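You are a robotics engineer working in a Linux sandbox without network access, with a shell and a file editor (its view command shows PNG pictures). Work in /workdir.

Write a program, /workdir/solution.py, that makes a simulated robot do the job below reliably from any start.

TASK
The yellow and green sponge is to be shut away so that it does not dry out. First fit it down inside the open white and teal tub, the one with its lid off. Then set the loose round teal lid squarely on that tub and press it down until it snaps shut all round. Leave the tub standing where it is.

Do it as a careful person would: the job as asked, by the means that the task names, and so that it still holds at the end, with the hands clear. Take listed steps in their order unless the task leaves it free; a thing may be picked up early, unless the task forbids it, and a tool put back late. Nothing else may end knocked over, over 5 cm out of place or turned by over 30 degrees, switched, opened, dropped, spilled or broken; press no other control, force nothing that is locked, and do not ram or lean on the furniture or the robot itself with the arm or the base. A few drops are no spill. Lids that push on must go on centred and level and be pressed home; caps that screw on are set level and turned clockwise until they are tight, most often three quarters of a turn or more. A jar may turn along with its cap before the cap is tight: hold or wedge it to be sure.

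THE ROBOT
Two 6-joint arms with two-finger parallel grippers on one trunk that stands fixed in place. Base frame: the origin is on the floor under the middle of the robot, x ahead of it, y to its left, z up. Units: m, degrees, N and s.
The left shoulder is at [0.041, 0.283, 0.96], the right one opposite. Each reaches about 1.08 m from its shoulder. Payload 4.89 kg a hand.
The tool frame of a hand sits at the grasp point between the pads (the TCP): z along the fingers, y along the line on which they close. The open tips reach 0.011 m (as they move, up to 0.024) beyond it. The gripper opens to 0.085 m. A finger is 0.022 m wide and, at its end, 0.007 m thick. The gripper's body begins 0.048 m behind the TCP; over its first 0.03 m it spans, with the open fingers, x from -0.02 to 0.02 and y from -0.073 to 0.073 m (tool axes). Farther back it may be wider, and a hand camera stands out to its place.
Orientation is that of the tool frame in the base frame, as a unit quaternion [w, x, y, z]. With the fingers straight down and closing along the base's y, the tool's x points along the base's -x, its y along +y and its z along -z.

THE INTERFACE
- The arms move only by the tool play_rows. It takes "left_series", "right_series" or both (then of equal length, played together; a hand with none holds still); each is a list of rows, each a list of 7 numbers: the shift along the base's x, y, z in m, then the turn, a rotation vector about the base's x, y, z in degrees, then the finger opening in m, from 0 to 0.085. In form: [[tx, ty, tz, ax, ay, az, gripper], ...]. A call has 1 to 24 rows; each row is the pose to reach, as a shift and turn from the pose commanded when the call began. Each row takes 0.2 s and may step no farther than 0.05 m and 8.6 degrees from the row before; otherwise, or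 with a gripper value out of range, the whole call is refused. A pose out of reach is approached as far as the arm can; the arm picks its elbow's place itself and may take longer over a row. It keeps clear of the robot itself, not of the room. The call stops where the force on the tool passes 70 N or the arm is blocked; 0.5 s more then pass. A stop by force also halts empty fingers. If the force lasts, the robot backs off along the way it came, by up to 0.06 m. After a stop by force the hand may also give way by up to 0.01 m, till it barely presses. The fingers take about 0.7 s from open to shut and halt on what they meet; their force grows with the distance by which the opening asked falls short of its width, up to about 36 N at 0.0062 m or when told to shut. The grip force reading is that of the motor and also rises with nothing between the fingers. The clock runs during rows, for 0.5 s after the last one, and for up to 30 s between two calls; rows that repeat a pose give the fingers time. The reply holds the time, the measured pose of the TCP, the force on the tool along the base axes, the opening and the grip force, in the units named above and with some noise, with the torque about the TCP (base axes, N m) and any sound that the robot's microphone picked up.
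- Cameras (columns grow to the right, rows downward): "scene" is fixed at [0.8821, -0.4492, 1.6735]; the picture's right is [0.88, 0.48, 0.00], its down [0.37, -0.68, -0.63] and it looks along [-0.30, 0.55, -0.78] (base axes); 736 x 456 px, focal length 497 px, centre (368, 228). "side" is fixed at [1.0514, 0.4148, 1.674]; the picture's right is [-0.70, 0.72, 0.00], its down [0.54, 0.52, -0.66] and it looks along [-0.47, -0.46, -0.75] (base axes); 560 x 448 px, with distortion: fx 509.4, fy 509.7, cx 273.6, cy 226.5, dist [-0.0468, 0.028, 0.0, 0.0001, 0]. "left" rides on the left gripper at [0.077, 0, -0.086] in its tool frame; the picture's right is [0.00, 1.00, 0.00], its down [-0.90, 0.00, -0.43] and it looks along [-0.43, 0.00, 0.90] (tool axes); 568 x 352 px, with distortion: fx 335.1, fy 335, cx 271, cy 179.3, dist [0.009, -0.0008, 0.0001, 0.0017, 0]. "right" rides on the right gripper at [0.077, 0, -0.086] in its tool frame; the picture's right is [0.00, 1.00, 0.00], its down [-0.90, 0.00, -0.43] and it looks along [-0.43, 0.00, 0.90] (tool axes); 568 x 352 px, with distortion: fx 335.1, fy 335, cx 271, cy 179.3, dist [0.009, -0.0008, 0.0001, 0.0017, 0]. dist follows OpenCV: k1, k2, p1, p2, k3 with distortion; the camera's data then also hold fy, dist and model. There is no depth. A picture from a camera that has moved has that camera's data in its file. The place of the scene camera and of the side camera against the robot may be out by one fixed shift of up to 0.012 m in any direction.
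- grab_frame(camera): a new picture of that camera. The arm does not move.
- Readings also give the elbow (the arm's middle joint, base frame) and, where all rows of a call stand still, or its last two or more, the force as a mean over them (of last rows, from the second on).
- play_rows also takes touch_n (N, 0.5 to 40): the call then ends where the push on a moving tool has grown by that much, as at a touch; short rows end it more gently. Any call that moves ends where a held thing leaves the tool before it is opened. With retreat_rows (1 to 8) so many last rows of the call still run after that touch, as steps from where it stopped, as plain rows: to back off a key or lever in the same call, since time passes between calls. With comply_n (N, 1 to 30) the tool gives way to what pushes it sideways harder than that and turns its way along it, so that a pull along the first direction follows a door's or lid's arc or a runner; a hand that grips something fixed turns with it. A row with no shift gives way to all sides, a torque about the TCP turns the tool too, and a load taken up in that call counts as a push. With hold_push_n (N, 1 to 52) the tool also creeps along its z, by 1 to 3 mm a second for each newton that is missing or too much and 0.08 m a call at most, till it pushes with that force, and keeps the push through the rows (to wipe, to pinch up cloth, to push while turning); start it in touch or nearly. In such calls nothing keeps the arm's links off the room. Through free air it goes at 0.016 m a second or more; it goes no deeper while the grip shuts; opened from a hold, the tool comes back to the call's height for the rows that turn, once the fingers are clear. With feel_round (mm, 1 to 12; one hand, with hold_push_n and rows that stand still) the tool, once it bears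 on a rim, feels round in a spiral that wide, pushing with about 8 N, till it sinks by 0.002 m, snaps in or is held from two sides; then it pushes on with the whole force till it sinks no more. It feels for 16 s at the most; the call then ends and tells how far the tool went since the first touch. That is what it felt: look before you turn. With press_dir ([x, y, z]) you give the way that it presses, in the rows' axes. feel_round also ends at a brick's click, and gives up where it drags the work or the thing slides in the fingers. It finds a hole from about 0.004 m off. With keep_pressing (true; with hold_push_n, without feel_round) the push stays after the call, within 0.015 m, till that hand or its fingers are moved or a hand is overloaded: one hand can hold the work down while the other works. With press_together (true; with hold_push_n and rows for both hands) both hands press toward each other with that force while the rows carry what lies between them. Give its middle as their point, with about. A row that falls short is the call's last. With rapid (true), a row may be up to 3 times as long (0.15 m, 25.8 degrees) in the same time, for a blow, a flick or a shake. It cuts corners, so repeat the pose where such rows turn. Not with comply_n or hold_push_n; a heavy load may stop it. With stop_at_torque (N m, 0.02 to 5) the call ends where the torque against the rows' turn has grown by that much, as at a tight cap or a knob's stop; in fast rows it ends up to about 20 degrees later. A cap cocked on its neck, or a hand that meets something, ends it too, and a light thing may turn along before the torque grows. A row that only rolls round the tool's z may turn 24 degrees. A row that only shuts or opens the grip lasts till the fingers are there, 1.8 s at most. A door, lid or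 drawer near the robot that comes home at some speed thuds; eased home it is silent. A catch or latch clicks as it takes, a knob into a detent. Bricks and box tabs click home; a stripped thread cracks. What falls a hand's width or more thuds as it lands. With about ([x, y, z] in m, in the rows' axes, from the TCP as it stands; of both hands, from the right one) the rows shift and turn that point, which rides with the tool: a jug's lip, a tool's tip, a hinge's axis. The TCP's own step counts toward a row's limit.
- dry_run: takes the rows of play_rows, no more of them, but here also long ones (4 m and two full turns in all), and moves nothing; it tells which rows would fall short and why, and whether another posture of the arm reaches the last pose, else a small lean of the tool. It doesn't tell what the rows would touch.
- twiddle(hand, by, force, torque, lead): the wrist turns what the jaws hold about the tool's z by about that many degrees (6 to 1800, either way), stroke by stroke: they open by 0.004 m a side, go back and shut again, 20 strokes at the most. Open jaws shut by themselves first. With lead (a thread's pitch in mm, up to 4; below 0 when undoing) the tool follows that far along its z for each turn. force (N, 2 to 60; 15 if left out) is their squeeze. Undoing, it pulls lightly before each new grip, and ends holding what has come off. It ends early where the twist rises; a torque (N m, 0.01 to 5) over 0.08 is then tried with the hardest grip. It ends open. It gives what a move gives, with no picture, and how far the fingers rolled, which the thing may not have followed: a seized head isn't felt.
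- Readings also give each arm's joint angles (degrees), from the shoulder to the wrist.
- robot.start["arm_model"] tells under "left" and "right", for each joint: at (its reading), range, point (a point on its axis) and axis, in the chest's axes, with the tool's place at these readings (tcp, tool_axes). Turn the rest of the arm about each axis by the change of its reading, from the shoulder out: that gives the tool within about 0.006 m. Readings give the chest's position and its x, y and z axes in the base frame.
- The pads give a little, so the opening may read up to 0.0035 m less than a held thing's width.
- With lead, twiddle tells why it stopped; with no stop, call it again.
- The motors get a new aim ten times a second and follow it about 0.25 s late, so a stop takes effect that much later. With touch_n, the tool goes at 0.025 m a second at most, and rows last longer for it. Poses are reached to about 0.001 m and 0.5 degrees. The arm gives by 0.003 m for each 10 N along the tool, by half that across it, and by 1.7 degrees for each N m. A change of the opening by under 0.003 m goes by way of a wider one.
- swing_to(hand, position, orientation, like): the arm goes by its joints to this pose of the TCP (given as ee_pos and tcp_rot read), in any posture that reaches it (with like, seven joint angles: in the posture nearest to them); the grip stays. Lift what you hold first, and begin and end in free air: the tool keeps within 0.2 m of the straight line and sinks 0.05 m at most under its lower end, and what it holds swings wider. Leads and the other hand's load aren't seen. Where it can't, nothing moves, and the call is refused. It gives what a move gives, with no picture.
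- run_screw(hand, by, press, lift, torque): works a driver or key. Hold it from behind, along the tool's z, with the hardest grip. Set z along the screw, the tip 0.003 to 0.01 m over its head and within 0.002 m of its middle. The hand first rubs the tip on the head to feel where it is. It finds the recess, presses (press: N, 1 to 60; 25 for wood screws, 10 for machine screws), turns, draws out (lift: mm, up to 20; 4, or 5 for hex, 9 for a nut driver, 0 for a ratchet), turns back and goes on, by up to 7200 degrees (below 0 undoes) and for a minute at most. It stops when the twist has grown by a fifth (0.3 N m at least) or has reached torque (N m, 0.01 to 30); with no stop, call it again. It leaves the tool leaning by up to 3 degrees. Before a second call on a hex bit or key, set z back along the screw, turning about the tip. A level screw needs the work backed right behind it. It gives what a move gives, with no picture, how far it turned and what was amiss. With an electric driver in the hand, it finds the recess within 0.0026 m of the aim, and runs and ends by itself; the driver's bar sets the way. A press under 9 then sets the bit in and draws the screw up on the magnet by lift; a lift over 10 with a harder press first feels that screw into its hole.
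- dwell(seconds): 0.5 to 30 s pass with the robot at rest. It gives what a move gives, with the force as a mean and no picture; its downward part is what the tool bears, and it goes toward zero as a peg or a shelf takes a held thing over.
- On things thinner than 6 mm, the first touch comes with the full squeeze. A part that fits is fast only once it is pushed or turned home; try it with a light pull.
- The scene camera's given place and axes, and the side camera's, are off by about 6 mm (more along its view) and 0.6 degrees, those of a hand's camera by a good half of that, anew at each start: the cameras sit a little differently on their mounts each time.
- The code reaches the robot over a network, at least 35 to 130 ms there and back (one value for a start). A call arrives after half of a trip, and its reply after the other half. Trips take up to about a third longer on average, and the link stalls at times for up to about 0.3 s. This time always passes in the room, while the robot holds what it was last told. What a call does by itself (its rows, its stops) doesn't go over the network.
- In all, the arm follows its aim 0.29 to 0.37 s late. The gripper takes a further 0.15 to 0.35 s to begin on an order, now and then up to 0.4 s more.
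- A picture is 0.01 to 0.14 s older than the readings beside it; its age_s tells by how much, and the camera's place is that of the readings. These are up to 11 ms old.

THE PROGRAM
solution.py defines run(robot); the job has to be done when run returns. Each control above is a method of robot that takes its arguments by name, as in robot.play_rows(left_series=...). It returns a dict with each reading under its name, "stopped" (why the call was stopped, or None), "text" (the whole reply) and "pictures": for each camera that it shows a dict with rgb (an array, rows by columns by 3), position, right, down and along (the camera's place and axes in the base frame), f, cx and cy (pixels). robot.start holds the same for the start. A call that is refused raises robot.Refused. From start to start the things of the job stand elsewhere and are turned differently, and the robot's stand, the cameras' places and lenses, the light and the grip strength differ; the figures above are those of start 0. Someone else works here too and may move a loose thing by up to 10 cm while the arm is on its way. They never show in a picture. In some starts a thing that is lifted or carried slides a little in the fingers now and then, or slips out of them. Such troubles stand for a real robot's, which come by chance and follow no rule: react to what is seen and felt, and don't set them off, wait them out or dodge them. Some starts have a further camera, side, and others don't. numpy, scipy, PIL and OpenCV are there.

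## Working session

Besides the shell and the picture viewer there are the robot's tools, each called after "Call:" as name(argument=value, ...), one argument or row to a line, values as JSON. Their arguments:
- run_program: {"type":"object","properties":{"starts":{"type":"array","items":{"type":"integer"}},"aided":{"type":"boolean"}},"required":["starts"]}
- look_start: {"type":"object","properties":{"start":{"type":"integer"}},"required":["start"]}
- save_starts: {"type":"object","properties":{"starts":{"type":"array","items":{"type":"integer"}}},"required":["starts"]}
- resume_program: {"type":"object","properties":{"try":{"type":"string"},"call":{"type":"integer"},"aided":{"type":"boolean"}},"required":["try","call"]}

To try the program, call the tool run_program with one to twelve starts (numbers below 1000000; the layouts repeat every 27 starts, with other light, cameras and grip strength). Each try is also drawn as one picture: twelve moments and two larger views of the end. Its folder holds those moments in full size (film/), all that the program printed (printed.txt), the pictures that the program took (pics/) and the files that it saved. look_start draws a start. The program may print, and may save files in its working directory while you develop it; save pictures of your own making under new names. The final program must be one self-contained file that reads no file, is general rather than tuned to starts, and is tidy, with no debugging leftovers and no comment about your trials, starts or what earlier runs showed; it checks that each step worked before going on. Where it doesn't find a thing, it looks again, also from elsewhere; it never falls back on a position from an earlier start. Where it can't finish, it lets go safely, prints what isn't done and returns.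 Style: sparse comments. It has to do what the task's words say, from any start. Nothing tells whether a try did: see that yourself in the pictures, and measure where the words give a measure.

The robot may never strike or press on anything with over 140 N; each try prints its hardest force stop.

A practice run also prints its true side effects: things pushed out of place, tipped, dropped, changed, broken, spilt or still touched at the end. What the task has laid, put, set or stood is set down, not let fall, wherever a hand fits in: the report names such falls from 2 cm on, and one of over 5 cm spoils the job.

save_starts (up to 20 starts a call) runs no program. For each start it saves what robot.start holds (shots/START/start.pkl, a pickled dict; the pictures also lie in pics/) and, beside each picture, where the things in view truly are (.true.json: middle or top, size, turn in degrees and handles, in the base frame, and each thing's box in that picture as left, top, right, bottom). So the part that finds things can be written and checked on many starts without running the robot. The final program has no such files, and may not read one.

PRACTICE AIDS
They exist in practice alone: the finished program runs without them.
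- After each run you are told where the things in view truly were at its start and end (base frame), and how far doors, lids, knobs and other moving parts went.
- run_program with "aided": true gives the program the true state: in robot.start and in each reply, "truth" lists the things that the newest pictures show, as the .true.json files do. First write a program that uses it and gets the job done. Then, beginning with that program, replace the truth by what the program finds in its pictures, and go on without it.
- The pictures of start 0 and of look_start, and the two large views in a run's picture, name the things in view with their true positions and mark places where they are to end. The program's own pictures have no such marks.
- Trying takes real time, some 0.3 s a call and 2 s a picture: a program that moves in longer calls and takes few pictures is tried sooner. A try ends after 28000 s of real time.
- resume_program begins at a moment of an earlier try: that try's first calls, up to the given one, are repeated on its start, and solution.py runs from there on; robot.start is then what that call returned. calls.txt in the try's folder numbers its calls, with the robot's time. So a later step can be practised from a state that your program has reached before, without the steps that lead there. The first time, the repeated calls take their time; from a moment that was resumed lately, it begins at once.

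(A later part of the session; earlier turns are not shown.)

View /workdir/pics/m0.png

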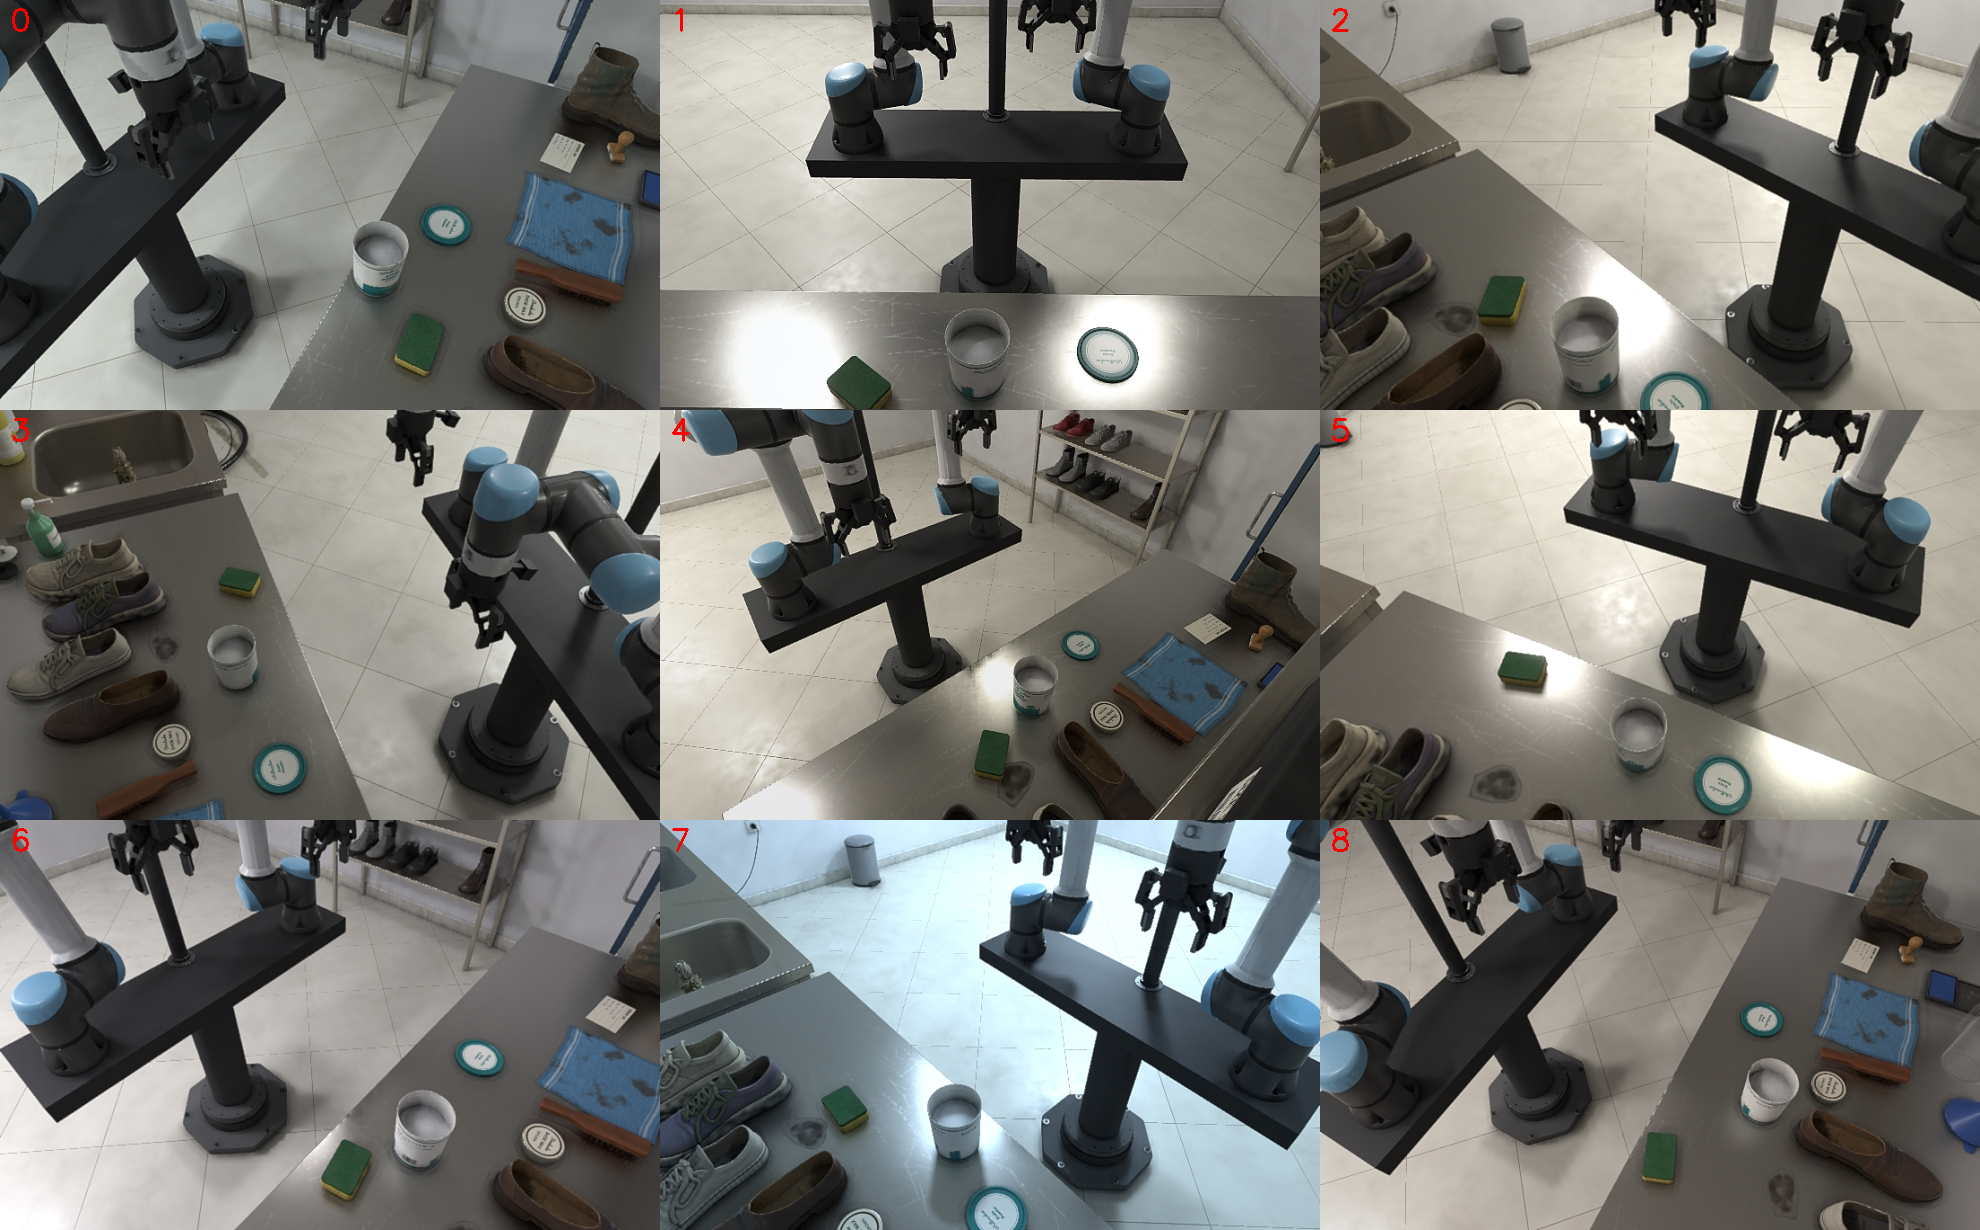

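View /workdir/pics/m1.png

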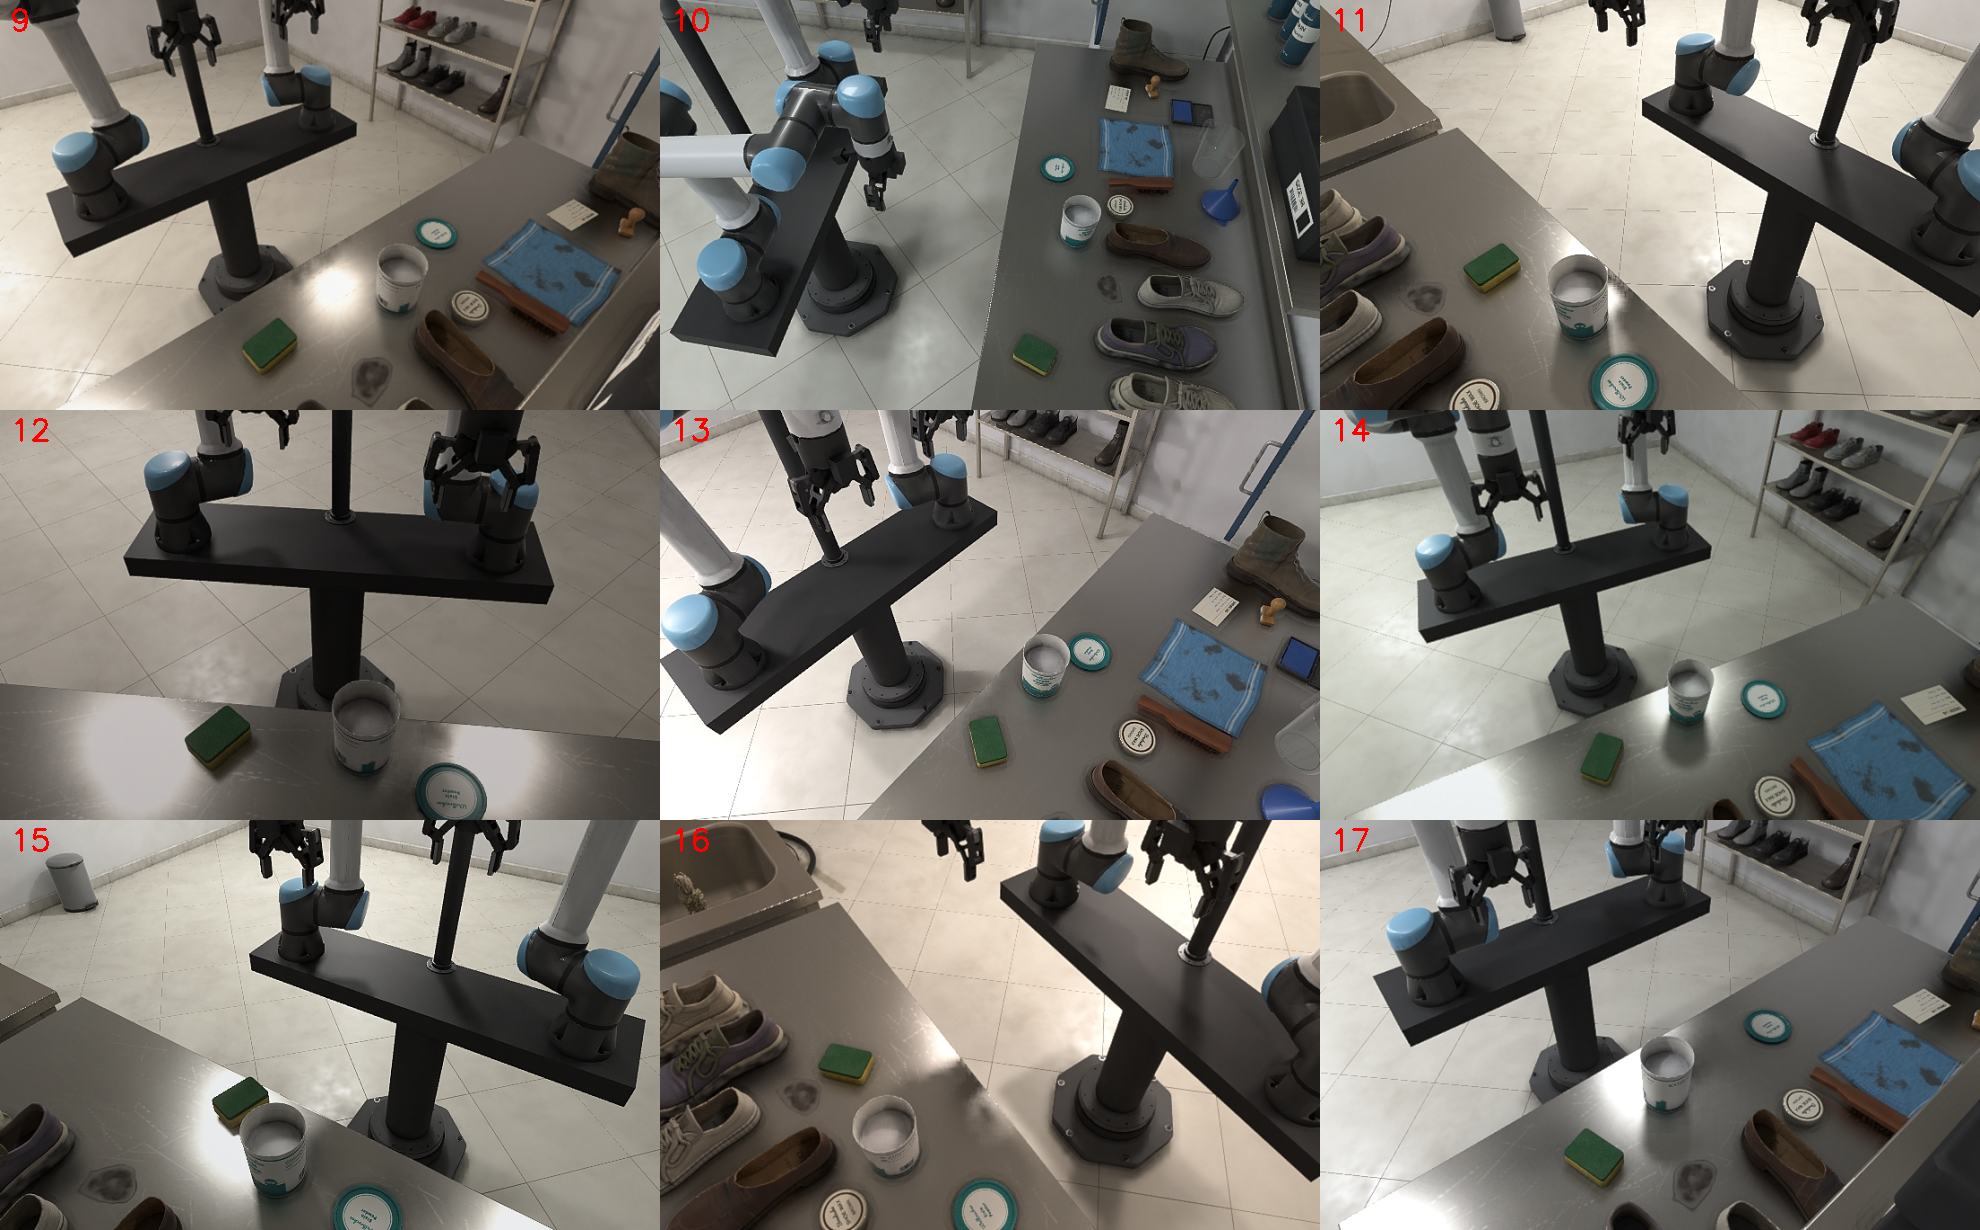

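View /workdir/pics/m2.png

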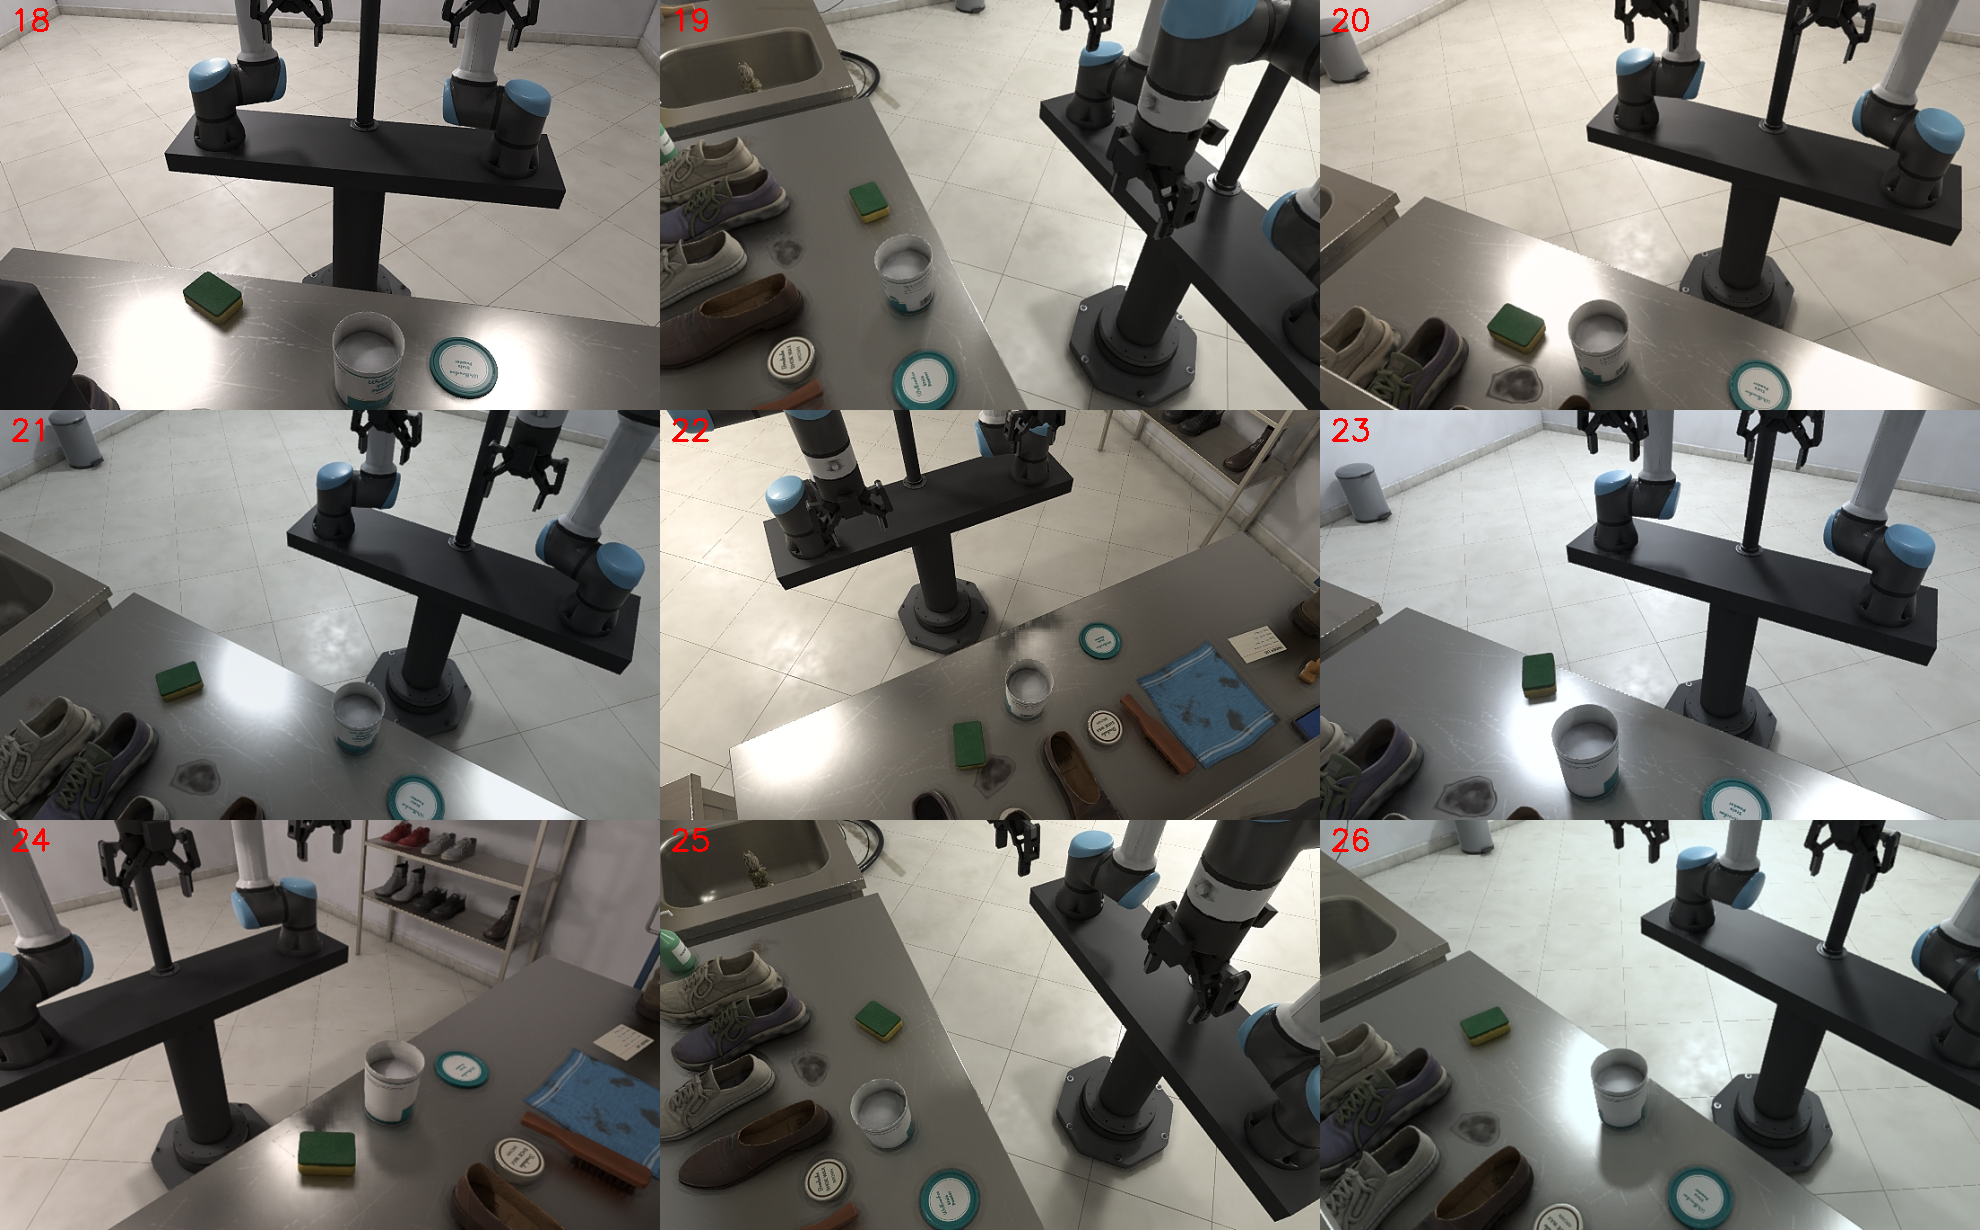

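```bash
cd /workdir; python3 -c "
import pickle, json, numpy as np, cv2, glob
for s in range(40):
    for c in ['scene','side','left','right']:
        t=json.load(open(f'shots/{s}/pics/000_{c}.true.json'))
        for th in t['things']:
            if th['name'] not in ('sponge','stain powder tub'): print(s,c,th)
"
```

```text
12 scene {'name': 'lid', 'centre': [0.77, 0.25, 0.863], 'size': [0.112, 0.112, 0.01], 'yaw': -90.0, 'tilt': 0, 'foot_top_z': [0.858, 0.867], 'box': [463, 392, 543, 456]}
12 side {'name': 'lid', 'centre': [0.77, 0.25, 0.863], 'size': [0.112, 0.112, 0.01], 'yaw': -90.0, 'tilt': 0, 'foot_top_z': [0.858, 0.867], 'box': [146, 382, 228, 457]}
12 left {'name': 'lid', 'centre': [0.77, 0.25, 0.863], 'size': [0.112, 0.112, 0.01], 'yaw': -90.0, 'tilt': 0, 'foot_top_z': [0.858, 0.867], 'box': [245, 218, 312, 275]}
12 right {'name': 'lid', 'centre': [0.77, 0.25, 0.863], 'size': [0.112, 0.112, 0.01], 'yaw': -90.0, 'tilt': 0, 'foot_top_z': [0.858, 0.867], 'box': [455, 275, 493, 307]}
39 scene {'name': 'lid', 'centre': [0.77, 0.25, 0.863], 'size': [0.112, 0.112, 0.01], 'yaw': -90.0, 'tilt': 0, 'foot_top_z': [0.858, 0.867], 'box': [453, 394, 535, 456]}
39 side {'name': 'lid', 'centre': [0.77, 0.25, 0.863], 'size': [0.112, 0.112, 0.01], 'yaw': -90.0, 'tilt': 0, 'foot_top_z': [0.858, 0.867], 'box': [231, 351, 288, 406]}
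39 left {'name': 'lid', 'centre': [0.77, 0.25, 0.863], 'size': [0.112, 0.112, 0.01], 'yaw': -90.0, 'tilt': 0, 'foot_top_z': [0.858, 0.867], 'box': [241, 222, 309, 279]}
39 right {'name': 'lid', 'centre': [0.77, 0.25, 0.863], 'size': [0.112, 0.112, 0.01], 'yaw': -90.0, 'tilt': 0, 'foot_top_z': [0.858, 0.867], 'box': [463, 263, 529, 320]}
```

```bash
mkdir -p /workdir/dev; cd /workdir; cat > dev/base.py <<'EOF'
import numpy as np
import cv2
from scipy.spatial.transform import Rotation as Rot

np.set_printoptions(precision=4, suppress=True)
DOWN = np.array([[-1.0, 0, 0], [0, 1, 0], [0, 0, -1]])


def rz(d): return Rot.from_euler('z', d, degrees=True).as_matrix()
def ry(d): return Rot.from_euler('y', d, degrees=True).as_matrix()
def rx(d): return Rot.from_euler('x', d, degrees=True).as_matrix()


def quat_to_mat(q):
    return Rot.from_quat([q[1], q[2], q[3], q[0]]).as_matrix()


def mat_to_quat(R):
    q = Rot.from_matrix(R).as_quat()
    return [float(q[3]), float(q[0]), float(q[1]), float(q[2])]


def dist_of(c):
    return np.array(c['dist'], float) if c.get('dist') is not None else np.zeros(5)


def K_of(c):
    return np.array([[c['f'], 0, c['cx']], [0, c.get('fy', c['f']), c['cy']], [0, 0, 1.0]])


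def axes(c):
    return np.array([c['right'], c['down'], c['along']], float)


def project(c, P):
    q = (np.asarray(P, float).reshape(-1, 3) - c['position']) @ axes(c).T
    x, y = q[:, 0] / q[:, 2], q[:, 1] / q[:, 2]
    k1, k2, p1, p2, k3 = dist_of(c)
    r2 = x * x + y * y
    k = 1 + r2 * (k1 + r2 * (k2 + r2 * k3))
    xd = x * k + 2 * p1 * x * y + p2 * (r2 + 2 * x * x)
    yd = y * k + p1 * (r2 + 2 * y * y) + 2 * p2 * x * y
    return np.c_[c['f'] * xd + c['cx'], c.get('fy', c['f']) * yd + c['cy']]


def rays(c, uv):
    n = cv2.undistortPoints(np.asarray(uv, float).reshape(-1, 1, 2), K_of(c), dist_of(c)).reshape(-1, 2)
    return np.c_[n, np.ones(len(n))] @ axes(c)


def on_plane(c, uv, z):
    d = rays(c, uv)
    p = np.asarray(c['position'], float)
    return p + d * ((z - p[2]) / d[:, 2])[:, None]


class Bot:
    def __init__(self, robot):
        self.r = robot
        self.last = robot.start
        self.grip = {h: min(0.085, robot.start[h + '_gripper_width']) for h in ('left', 'right')}

    def pose(self, h):
        return np.array(self.last[h + '_ee_pos'], float), quat_to_mat(self.last[h + '_tcp_rot'])

    def force(self, h):
        return np.array(self.last[h + '_contact_force'], float)

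    def move(self, goals, step=0.04, turn=8.0, hold=0, **kw):
        """goals: hand -> (p, R, grip)"""
        plan = {}
        n = 1
        for h, (p, R, g) in goals.items():
            p0, R0 = self.pose(h)
            d = np.zeros(3) if p is None else np.asarray(p, float) - p0
            w = np.zeros(3) if R is None else Rot.from_matrix(R @ R0.T).as_rotvec(degrees=True)
            if g is not None:
                self.grip[h] = g
            plan[h] = d, w
            n = max(n, int(np.ceil(np.linalg.norm(d) / step)), int(np.ceil(np.linalg.norm(w) / turn)))
        m = min(n, 24 - hold)
        ser = {}
        for h, (d, w) in plan.items():
            rows = [[*(d * (i + 1) / n), *(w * (i + 1) / n), self.grip[h]] for i in range(m)]
            rows += [rows[-1]] * hold
            ser[h + '_series'] = [[float(x) for x in r] for r in rows]
        self.last = self.r.play_rows(**ser, **kw)
        if m < n and not self.last['stopped']:
            return self.move(goals, step, turn, hold, **kw)
        return self.last

    def go(self, h, p=None, R=None, g=None, **kw):
        r = self.move({h: (p, R, g)}, **kw)
        print(h, 'goal', None if p is None else np.round(p, 4), 'at', r[h + '_ee_pos'], 'F', r[h + '_contact_force'], 'T', r[h + '_torque'], 'w', r[h + '_gripper_width'], r[h + '_grip_force'], 'stop', r['stopped'], 'J', r[h + '_joint angles'])
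        return r

    def look(self, cam):
        r = self.r.grab_frame(camera=cam)
        return r['pictures'][cam]
EOF
python3 -c "
import sys; sys.path.insert(0,'dev')
from base import *
import pickle
d=pickle.load(open('shots/0/start.pkl','rb'))['pictures']
print(on_plane(d['scene'],[[497,249]],0.867), on_plane(d['left'],[[257,271]],0.867), on_plane(d['side'],[[276,415]],0.867))
print(on_plane(d['left'],[[100,198],[400,198],[100,186],[400,186]],0.858))
print(on_plane(d['scene'],[[526,72],[301,455]],0.858))
"
cat > dev/e1.py <<'EOF'

def run(robot):
    b = Bot(robot)
    lid = np.array([0.775, 0.215, 0.867])
    tub = np.array([0.735, 0.004, 0.983])
    b.go('right', [0.55, -0.25, 1.2], DOWN)
    r = b.go('left', lid + [0, 0, 0.15], DOWN)
    print(r['text']); print(r.keys(), r['pictures'].keys())
    b.look('left')
    b.go('left', lid + [0.0, 0, 0.05], DOWN)
    b.look('left')
    b.go('left', lid + [-0.05, 0, 0.04], ry(-35) @ DOWN)
    b.look('left')
    b.go('left', lid + [0, 0, 0.05], DOWN, 0.0, hold=4)
    b.look('left')
    for dx in (0, 0.03, 0.042):
        b.go('left', lid + [dx, 0, 0.035], DOWN)
        r = b.go('left', lid + [dx, 0, 0.0], DOWN, step=0.002, touch_n=2)
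        print(r['text'])
        b.go('left', lid + [dx, 0, 0.035], DOWN)
    b.go('left', lid + [-0.09, 0, 0.035], DOWN)
    r = b.go('left', lid + [-0.09, 0, 0.0], DOWN, step=0.002, touch_n=2)
    b.go('left', lid + [-0.09, 0, 0.2], DOWN)
    b.go('left', [0.55, 0.35, 1.2], DOWN, 0.085)
    b.go('right', tub + [0, 0, 0.12], DOWN)
    b.look('right')
    b.go('right', tub + [0.04, 0, 0.08], ry(20) @ DOWN)
    b.look('right')
    b.go('right', tub + [0, 0, 0.04], DOWN)
    b.look('right')
    b.go('right', tub + [0, 0, 0.02], DOWN, 0.0, hold=4)
    r = b.go('right', tub + [0, 0, -0.11], DOWN, step=0.006, touch_n=2)
    print(r['text'])
    b.look('right'); b.look('scene')
    b.go('right', tub + [0, 0, 0.12], DOWN)
    b.go('right', [0.868, -0.094, 1.0], ry(-20) @ DOWN, 0.085)
    b.look('right')
    r = robot.dry_run(right_series=[[0.3, 0, 0, 0, 0, 0, 0.085]])
    print(r)
EOF
cat dev/base.py dev/e1.py > solution.py
```

```text
[[0.8236 0.1993 0.867 ]] [[0.817  0.1974 0.867 ]] [[0.8271 0.2018 0.867 ]]
[[ 0.6835 -0.0391  0.858 ]
 [ 0.6833  0.4162  0.858 ]
 [ 0.6631 -0.0347  0.858 ]
 [ 0.663   0.4128  0.858 ]]
[[ 0.6853  0.8394  0.858 ]
 [ 0.6912 -0.3153  0.858 ]]
```

```bash
cd /workdir; sed -i 's/\[0.775, 0.215, 0.867\]/[0.821, 0.199, 0.867]/' dev/e1.py; cat dev/base.py dev/e1.py > solution.py
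```

```text
(no output)
```

Call:
run_program(
  starts=[0],
  aided=true,
)

```text
start 0: the program ran to its end; ended at 45 s after 36 calls; force stops 0; side effects: none; picture: runs/003_start0/film.png
truly, at the start (base frame, m): sponge middle [0.868, -0.094, 0.874]; stain powder tub middle [0.735, 0.004, 0.921], turned 56.0 degrees
truly, at the end (base frame, m): sponge middle [0.868, -0.094, 0.874]; stain powder tub middle [0.735, 0.004, 0.921], turned 56.0 degrees; brown wax tin's lid middle [1.02, 0.07, 0.878], turned -90.0 degrees; brown wax tin middle [1.02, 0.07, 0.869], turned -90.0 degrees; left brown Gresparo loafer middle [1.13, -0.055, 0.9], turned 0.0 degrees; lid middle [0.819, 0.2, 0.863], turned -90.0 degrees; polishing brush middle [1.08, 0.162, 0.877], turned 8.0 degrees; right blue trainer middle [1.115, -0.348, 0.914], turned 2.0 degrees; left white tennis shoe middle [1.21, -0.2, 0.908], turned 6.0 degrees
truly, parts that move: right cupboard door turns from 0 (shut) to 95 (open) degrees: 0 at the start, 0 to 0 on the way, 0 at the end; top drawer slides from 0 (shut) to 440 (open) mm: 0 at the start, 0 to 0 on the way, 0 at the end
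.5, 45.2, 0.0, 56.2, 101.7, 90.2, 22.5]
right_elbow: [0.3379, -0.2989, 1.2573]
right joints allow a turn about the tool's z of: [150.0, -190.0]
chest position: [-0.0001, 0.0, 0.9601]
chest axes: [[1.0, 0.0, 0.0], [0.0, 1.0, 0.0], [0.0, 0.0, 1.0]]
stopped in row 13 (right hand): the force on the tool changed by as much as was asked; the commanded pose now lies on the row's line, as far along as the tool got
right goal [0.735 0.004 1.103] at [0.7343, 0.0039, 1.1038] F [-0.2, 0.2, -0.5] T [0.02, 0.02, 0.0] w 0.0002 29.1 stop None J [22.4, 45.5, 0.0, 31.5, 77.0, 89.8, 22.4]
right goal [ 0.868 -0.094  1.   ] at [0.8672, -0.0934, 1.0002] F [-0.9, 0.2, -0.3] T [-0.02, -0.01, 0.04] w 0.0849 0.0 stop None J [14.6, 45.5, 0.0, 53.9, 118.6, 94.9, 13.5]
{'stopped': None, 'text': 'right hand would fall short: row 1 (row 1: joint 3 at its end (1 is at the shoulder); short by 0.201 m and 0.0 degrees; no clear posture reaches the last pose from here)', 'right hand would fall short': 'row 1 (row 1: joint 3 at its end (1 is at the shoulder); short by 0.201 m and 0.0 degrees; no clear posture reaches the last pose from here)', 'truth': [{'name': 'sponge', 'centre': [0.868, -0.094, 0.874], 'corners': [[0.899, -0.138, 0.875], [0.897, -0.048, 0.887], [0.837, -0.05, 0.861], [0.839, -0.14, 0.861]], 'top_z': 0.89}, {'name': 'stain powder tub', 'centre': [0.735, 0.004, 0.921], 'size': [0.104, 0.104, 0.125], 'yaw': 56.0, 'tilt': 0, 'foot_top_z': [0.858, 0.983]}, {'name': "brown wax tin's lid", 'centre': [1.02, 0.07, 0.878], 'size': [0.081, 0.079, 0.011], 'yaw': -90.0, 'tilt': 0, 'foot_top_z': [0.872, 0.883]}, {'name': 'brown wax tin', 'centre': [1.02, 0.07, 0.869], 'size': [0.074, 0.074, 0.022], 'yaw': -90.0, 'tilt': 0, 'foot_top_z': [0.858, 0.88]}, {'name': 'left brown Gresparo loafer', 'centre':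 [1.13, -0.055, 0.9], 'size': [0.297, 0.102, 0.083], 'yaw': 0.0, 'tilt': 0, 'foot_top_z': [0.858, 0.941]}, {'name': 'lid', 'centre': [0.819, 0.2, 0.863], 'size': [0.112, 0.112, 0.01], 'yaw': -90.0, 'tilt': 0, 'foot_top_z': [0.858, 0.867]}, {'name': 'polishing brush', 'centre': [1.08, 0.162, 0.877], 'size': [0.2, 0.04, 0.039], 'yaw': 8.0, 'tilt': 0, 'foot_top_z': [0.858, 0.897]}, {'name': 'right blue trainer', 'centre': [1.115, -0.348, 0.914], 'size': [0.301, 0.113, 0.113], 'yaw': 2.0, 'tilt': 0, 'foot_top_z': [0.858, 0.971]}, {'name': 'left white tennis shoe', 'centre': [1.21, -0.2, 0.908], 'size': [0.275, 0.096, 0.099], 'yaw': 6.0, 'tilt': 0, 'foot_top_z': [0.858, 0.957]}], 'pictures': {}}
```

```bash
cd /workdir/runs/003_start0; ls . pics; cat printed.txt | cut -c1-330; head -5 calls.txt
```

```text
.:
calls.txt
film
film.png
pics
printed.txt
solution.py

pics:
000_left.json
000_left.png
000_right.json
000_right.png
000_scene.json
000_scene.png
000_side.json
000_side.png
003_left.json
003_left.png
006_left.json
006_left.png
008_left.json
008_left.png
010_left.json
010_left.png
029_right.json
029_right.png
031_right.json
031_right.png
034_right.json
034_right.png
038_right.json
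038_right.png
039_scene.json
039_scene.png
042_right.json
042_right.png
right goal [ 0.55 -0.25  1.2 ] at [0.5514, -0.2507, 1.199] F [0.2, 0.0, 0.1] T [0.02, -0.01, 0.01] w 0.0851 0.0 stop None J [4.0, 1.9, 0.0, 79.9, 81.8, 89.8, 4.0]
left goal [0.821 0.199 1.017] at [0.8226, 0.1991, 1.0171] F [-0.2, -0.1, 0.5] T [-0.02, -0.01, -0.01] w 0.0851 0.0 stop None J [6.4, 43.3, 0.0, 48.2, 91.3, 90.0, 6.4]
time_s: 4.2
left_ee_pos: [0.8226, 0.1991, 1.0171]
left_tcp_rot: [-0.001, 0.0, 1.0, 0.0]
left_contact_force: [-0.2, -0.1, 0.5]
left_torque: [-0.02, -0.01, -0.01]
left_gripper_width: 0.0851
left_grip_force: 0.0
left_joint angles: [6.4, 43.3, 0.0, 48.2, 91.3, 90.0, 6.4]
left_elbow: [0.3483, 0.3789, 1.2694]
right_ee_pos: [0.5509, -0.2506, 1.1989]
right_tcp_rot: [0.001, 0.0, 1.0, 0.0]
right_contact_force: [-0.8, 0.1, -0.7]
right_torque: [-0.02, 0.01, -0.02]
right_gripper_width: 0.0851
right_grip_force: 0.0
right_joint angles: [4.1, 1.8, 0.0, 80.0, 81.9, 90.0, 4.1]
right_elbow: [0.0724, -0.4129, 1.386]
left joints allow a turn about the tool's z of: [180.0, -160.0]
chest position: [-0.0002, -0.0001, 0.9601]
chest axes: [[1.0, -0.0001, 0.0002], [0.0001, 1.0, 0.0001], [-0.0002, -0.0001, 1.0]]
dict_keys(['stopped', 'text', 'time_s', 'left_ee_pos', 'left_tcp_rot', 'left_contact_force', 'left_torque', 'left_gripper_width', 'left_grip_force', 'left_joint angles', 'left_elbow', 'right_ee_pos', 'right_tcp_rot', 'right_contact_force', 'right_torque', 'right_gripper_width', 'right_grip_force', 'right_joint angles', 'right_el
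left goal [0.821 0.199 0.917] at [0.8179, 0.2003, 0.9188] F [0.8, 1.3, 1.0] T [0.04, -0.02, 0.02] w 0.0851 0.1 stop None J [6.4, 44.7, 0.0, 60.3, 105.0, 90.0, 6.4]
left goal [0.771 0.199 0.907] at [0.7722, 0.1985, 0.9044] F [0.0, 0.2, 0.7] T [-0.03, 0.01, -0.02] w 0.0851 0.1 stop None J [8.5, 33.3, 0.0, 100.3, 168.6, 94.8, 7.0]
left goal [0.821 0.199 0.917] at [0.8211, 0.1979, 0.9171] F [0.1, 0.2, -0.4] T [-0.02, -0.02, 0.0] w 0.0004 28.8 stop None J [6.6, 45.4, 0.0, 59.3, 104.6, 90.2, 6.7]
left goal [0.821 0.199 0.902] at [0.8213, 0.2004, 0.9027] F [0.5, -0.3, -0.1] T [0.03, 0.0, 0.0] w 0.0004 29.1 stop None J [6.4, 45.9, 0.0, 60.5, 106.4, 90.2, 6.5]
left goal [0.821 0.199 0.867] at [0.8215, 0.1981, 0.8914] F [0.2, 0.4, 1.8] T [0.01, -0.03, 0.02] w 0.0004 25.8 stop stopped in row 8 (left hand): the force on the tool changed by as much as was asked; the commanded pose now lies on the row's line, as far along as the tool got J [6.6, 46.6, 0.0, 61.0, 107.6, 90.2, 6.7]
time_s: 13.2
left_ee_pos: [0.8215, 0.1981, 0.8914]
left_tcp_rot: [0.0, -0.001, 1.0, 0.002]
left_contact_force: [0.2, 0.4, 1.8]
left_torque: [0.01, -0.03, 0.02]
left_gripper_width: 0.0004
left_grip_force: 25.8
left_joint angles: [6.6, 46.6, 0.0, 61.0, 107.6, 90.2, 6.7]
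left_elbow: [0.3667, 0.3792, 1.2537]
right_ee_pos: [0.5511, -0.2505, 1.1988]
right_tcp_rot: [0.001, 0.0, 1.0, 0.0]
right_contact_force: [1.8, -0.8, -0.8]
right_torque: [0.02, 0.02, -0.01]
right_gripper_width: 0.0851
right_grip_force: 0.0
right_joint angles: [4.1, 1.9, 0.0, 79.9, 81.9, 90.0, 4.1]
right_elbow: [0.0724, -0.4129, 1.386]
left joints allow a turn about the tool's z of: [180.0, -160.0]
chest position: [-0.0001, 0.0, 0.9601]
chest axes: [[1.0, 0.0, 0.0], [0.0, 1.0, 0.0], [0.0, 0.0, 1.0]]
stopped in row 8 (left hand): the force on the tool changed by as much as was asked; the commanded pose now lies on the row's line, as far along as the tool got
left goal [0.821 0.199 0.902] at [0.8203, 0.1997, 0.9012] F [0.8, 0.5, 0.6] T [-0.01, 0.04, 0.01] w 0.0004 28.9 stop None J [6.3, 45.9, 0.0, 60.8, 106.5, 89.5, 5.8]
left goal [0.851 0.199 0.902] at [0.8507, 0.1973, 0.9032] F [-0.1, -0.7, -0.1] T [0.01, -0.03, 0.02] w 0.0004 28.5 stop None J [6.3, 50.4, 0.0, 52.3, 102.8, 89.8, 6.3]
left goal [0.851 0.199 0.867] at [0.8527, 0.1991, 0.8913] F [-0.4, -0.2, 0.6] T [0.0, 0.01, 0.0] w 0.0004 26.1 stop stopped in row 8 (left hand): the force on the tool changed by as much as was asked; the commanded pose now lies on the row's line, as far along as the tool got J [6.2, 51.2, 0.0, 52.5, 103.6, 90.2, 6.3]
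time_s: 17.2
left_ee_pos: [0.8527, 0.1991, 0.8913]
left_tcp_rot: [-0.001, -0.001, 1.0, 0.002]
left_contact_force: [-0.4, -0.2, 0.6]
left_torque: [0.0, 0.01, 0.0]
left_gripper_width: 0.0004
left_grip_force: 26.1
left_joint angles: [6.2, 51.2, 0.0, 52.5, 103.6, 90.2, 6.3]
left_elbow: [0.3879, 0.3755, 1.2267]
right_ee_pos: [0.5512, -0.2505, 1.1987]
right_tcp_rot: [0.001, 0.0, 1.0, 0.0]
right_contact_force: [-0.2, 0.2, -0.9]
right_torque: [0.0, -0.01, 0.01]
right_gripper_width: 0.0851
right_grip_force: 0.0
right_joint angles: [4.1, 1.9, 0.0, 79.9, 81.9, 90.0, 4.1]
right_elbow: [0.0724, -0.4129, 1.386]
left joints allow a turn about the tool's z of: [180.0, -160.0]
chest position: [-0.0001, 0.0, 0.9601]
chest axes: [[1.0, 0.0, 0.0], [0.0, 1.0, 0.0], [0.0, 0.0, 1.0]]
stopped in row 8 (left hand): the force on the tool changed by as much as was asked; the commanded pose now lies on the row's line, as far along as the tool got
left goal [0.851 0.199 0.902] at [0.8504, 0.1997, 0.9018] F [0.1, -0.2, -0.3] T [0.0, -0.01, -0.01] w 0.0004 29.0 stop None J [6.1, 50.2, 0.0, 52.8, 103.2, 89.8, 6.2]
left goal [0.863 0.199 0.902] at [0.8618, 0.1991, 0.9024] F [0.6, 0.2, 1.0] T [0.02, -0.01, -0.01] w 0.0004 28.3 stop None J [6.2, 52.4, 0.0, 48.6, 100.9, 90.2, 5.8]
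left goal [0.863 0.199 0.867] at [0.8621, 0.1985, 0.8913] F [-0.5, -0.1, 0.5] T [0.01, 0.03, -0.01] w 0.0004 25.7 stop stopped in row 8 (left hand): the force on the tool changed by as much as was asked; the commanded pose now lies on the row's line, as far along as the tool got J [6.2, 52.8, 0.0, 49.5, 102.2, 90.2, 6.3]
time_s: 21.1
left_ee_pos: [0.8621, 0.1985, 0.8913]
left_tcp_rot: [0.0, -0.001, 1.0, 0.002]
left_contact_force: [-0.5, -0.1, 0.5]
left_torque: [0.01, 0.03, -0.01]
left_gripper_width: 0.0004
left_grip_force: 25.7
left_joint angles: [6.2, 52.8, 0.0, 49.5, 102.2, 90.2, 6.3]
left_elbow: [0.3957, 0.3771, 1.2171]
right_ee_pos: [0.5512, -0.2505, 1.1987]
right_tcp_rot: [0.001, 0.0, 1.0, 0.0]
right_contact_force: [-0.3, -0.1, 0.1]
right_torque: [0.01, 0.04, -0.03]
right_gripper_width: 0.0851
right_grip_force: 0.1
right_joint angles: [4.1, 1.9, 0.0, 79.9, 81.9, 90.0, 4.1]
right_elbow: [0.0724, -0.4129, 1.386]
left joints allow a turn about the tool's z of: [180.0, -170.0]
chest position: [-0.0001, 0.0, 0.9601]
chest axes: [[1.0, 0.0, 0.0], [0.0, 1.0, 0.0], [0.0, 0.0, 1.0]]
stopped in row 8 (left hand): the force on the tool changed by as much as was asked; the commanded pose now lies on the row's line, as far along as the tool got
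left goal [0.863 0.199 0.902] at [0.8621, 0.1985, 0.9012] F [-0.6, 0.1, -0.2] T [-0.01, 0.0, 0.04] w 0.0004 29.0 stop None J [6.1, 52.2, 0.0, 49.2, 101.7, 89.8, 5.6]
left goal [0.731 0.199 0.902] at [0.732, 0.1995, 0.9047] F [0.2, 1.2, -0.9] T [-0.02, 0.0, 0.03] w 0.0004 29.3 stop None J [7.2, 34.2, 0.0, 80.6, 114.6, 89.8, 7.3]
left goal [0.731 0.199 0.867] at [0.7321, 0.1992, 0.8817] F [0.3, 0.5, -0.2] T [0.0, 0.01, 0.01] w 0.0004 29.2 stop stopped in row 12 (left hand): the force on the tool changed by as much as was asked; the commanded pose now lies on the row's line, as far along as the tool got J [7.3, 35.6, 0.0, 82.0, 117.7, 90.1, 7.4]
left goal [0.731 0.199 1.067] at [0.7292, 0.2014, 1.0675] F [-0.6, -0.1, -0.1] T [0.01, 0.03, 0.01] w 0.0004 28.8 stop None J [7.1, 28.1, 0.0, 65.7, 93.7, 89.8, 7.2]
left goal [0.55 0.35 1.2 ] at [0.5507, 0.3487, 1.1981] F [0.2, 0.2, 0.7] T [-0.03, 0.0, 0.04] w 0.0845 0.1 stop None J [-7.5, -1.7, 0.0, 83.6, 82.3, 89.8, -7.5]
right goal [0.735 0.004 1.103] at [0.7332, 0.0052, 1.1024] F [-0.4, -0.4, -0.1] T [-0.01, -0.02, 0.02] w 0.0851 0.0 stop None J [22.6, 45.4, 0.0, 31.9, 77.3, 90.1, 22.6]
right goal [0.775 0.004 1.063] at [0.7484, 0.0032, 1.0885] F [-0.7, -0.1, 0.5] T [0.01, 0.02, 0.0] w 0.0851 0.0 stop None J [21.3, 59.3, 0.0, 6.1, 59.1, 87.6, 21.2]
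right goal [0.735 0.004 1.023] at [0.7341, 0.0034, 1.0237] F [-0.1, -0.2, -0.8] T [-0.02, 0.02, 0.01] w 0.0851 0.1 stop None J [22.4, 43.8, 0.0, 46.3, 89.8, 89.8, 22.4]
right goal [0.735 0.004 1.003] at [0.7356, 0.0041, 1.003] F [-0.4, 0.8, 0.1] T [-0.02, 0.0, 0.01] w 0.0002 28.9 stop None J [22.5, 43.8, 0.0, 49.5, 93.6, 90.3, 22.5]
right goal [0.735 0.004 0.873] at [0.7362, 0.0042, 0.9404] F [0.6, 0.0, 0.3] T [0.05, 0.01, -0.01] w 0.0002 29.0 stop stopped in row 13 (right hand): the force on the tool changed by as much as was asked; the commanded pose now lies on the row's line, as far along as the tool got J [22.5, 45.2, 0.0, 56.2, 101.7, 90.2, 22.5]
time_s: 41.0
left_ee_pos: [0.5506, 0.3487, 1.1985]
left_tcp_rot: [0.001, -0.001, 1.0, 0.003]
left_contact_force: [-0.6, -0.3, -0.5]
left_torque: [0.0, 0.0, -0.01]
left_gripper_width: 0.0845
left_grip_force: 0.0
left_joint angles: [-7.3, -1.4, 0.0, 83.3, 81.9, 90.3, -7.2]
left_elbow: [0.0475, 0.4124, 1.3863]
right_ee_pos: [0.7362, 0.0042, 0.9404]
right_tcp_rot: [0.003, 0.0, 1.0, -0.001]
right_contact_force: [0.6, 0.0, 0.3]
right_torque: [0.05, 0.01, -0.01]
right_gripper_width: 0.0002
right_grip_force: 29.0
right_joint angles: [22.5, 45.2, 0.0, 56.2, 101.7, 90.2, 22.5]
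right_elbow: [0.3379, -0.2989, 1.2573]
right joints allow a turn about the tool's z of: [150.0, -190.0]
chest position: [-0.0001, 0.0, 0.9601]
chest axes: [[1.0, 0.0, 0.0], [0.0, 1.0, 0.0], [0.0, 0.0, 1.0]]
stopped in row 13 (right hand): the force on the tool changed by as much as was asked; the commanded pose now lies on the row's line, as far along as the tool got
right goal [0.735 0.004 1.103] at [0.7343, 0.0039, 1.1038] F [-0.2, 0.2, -0.5] T [0.02, 0.02, 0.0] w 0.0002 29.1 stop None J [22.4, 45.5, 0.0, 31.5, 77.0, 89.8, 22.4]
right goal [ 0.868 -0.094  1.   ] at [0.8672, -0.0934, 1.0002] F [-0.9, 0.2, -0.3] T [-0.02, -0.01, 0.04] w 0.0849 0.0 stop None J [14.6, 45.5, 0.0, 53.9, 118.6, 94.9, 13.5]
{'stopped': None, 'text': 'right hand would fall short: row 1 (row 1: joint 3 at its end (1 is at the shoulder); short by 0.201 m and 0.0 degrees; no clear posture reaches the last pose from here)', 'right hand would fall short': 'row 1 (row 1: joint 3 at its end (1 is at the shoulder); short by 0.201 m and 0.0 degrees; no clear
1 1.5 s play_rows
2 4.2 s play_rows
3 4.3 s grab_frame
4 5.6 s play_rows
5 5.7 s grab_frame
```

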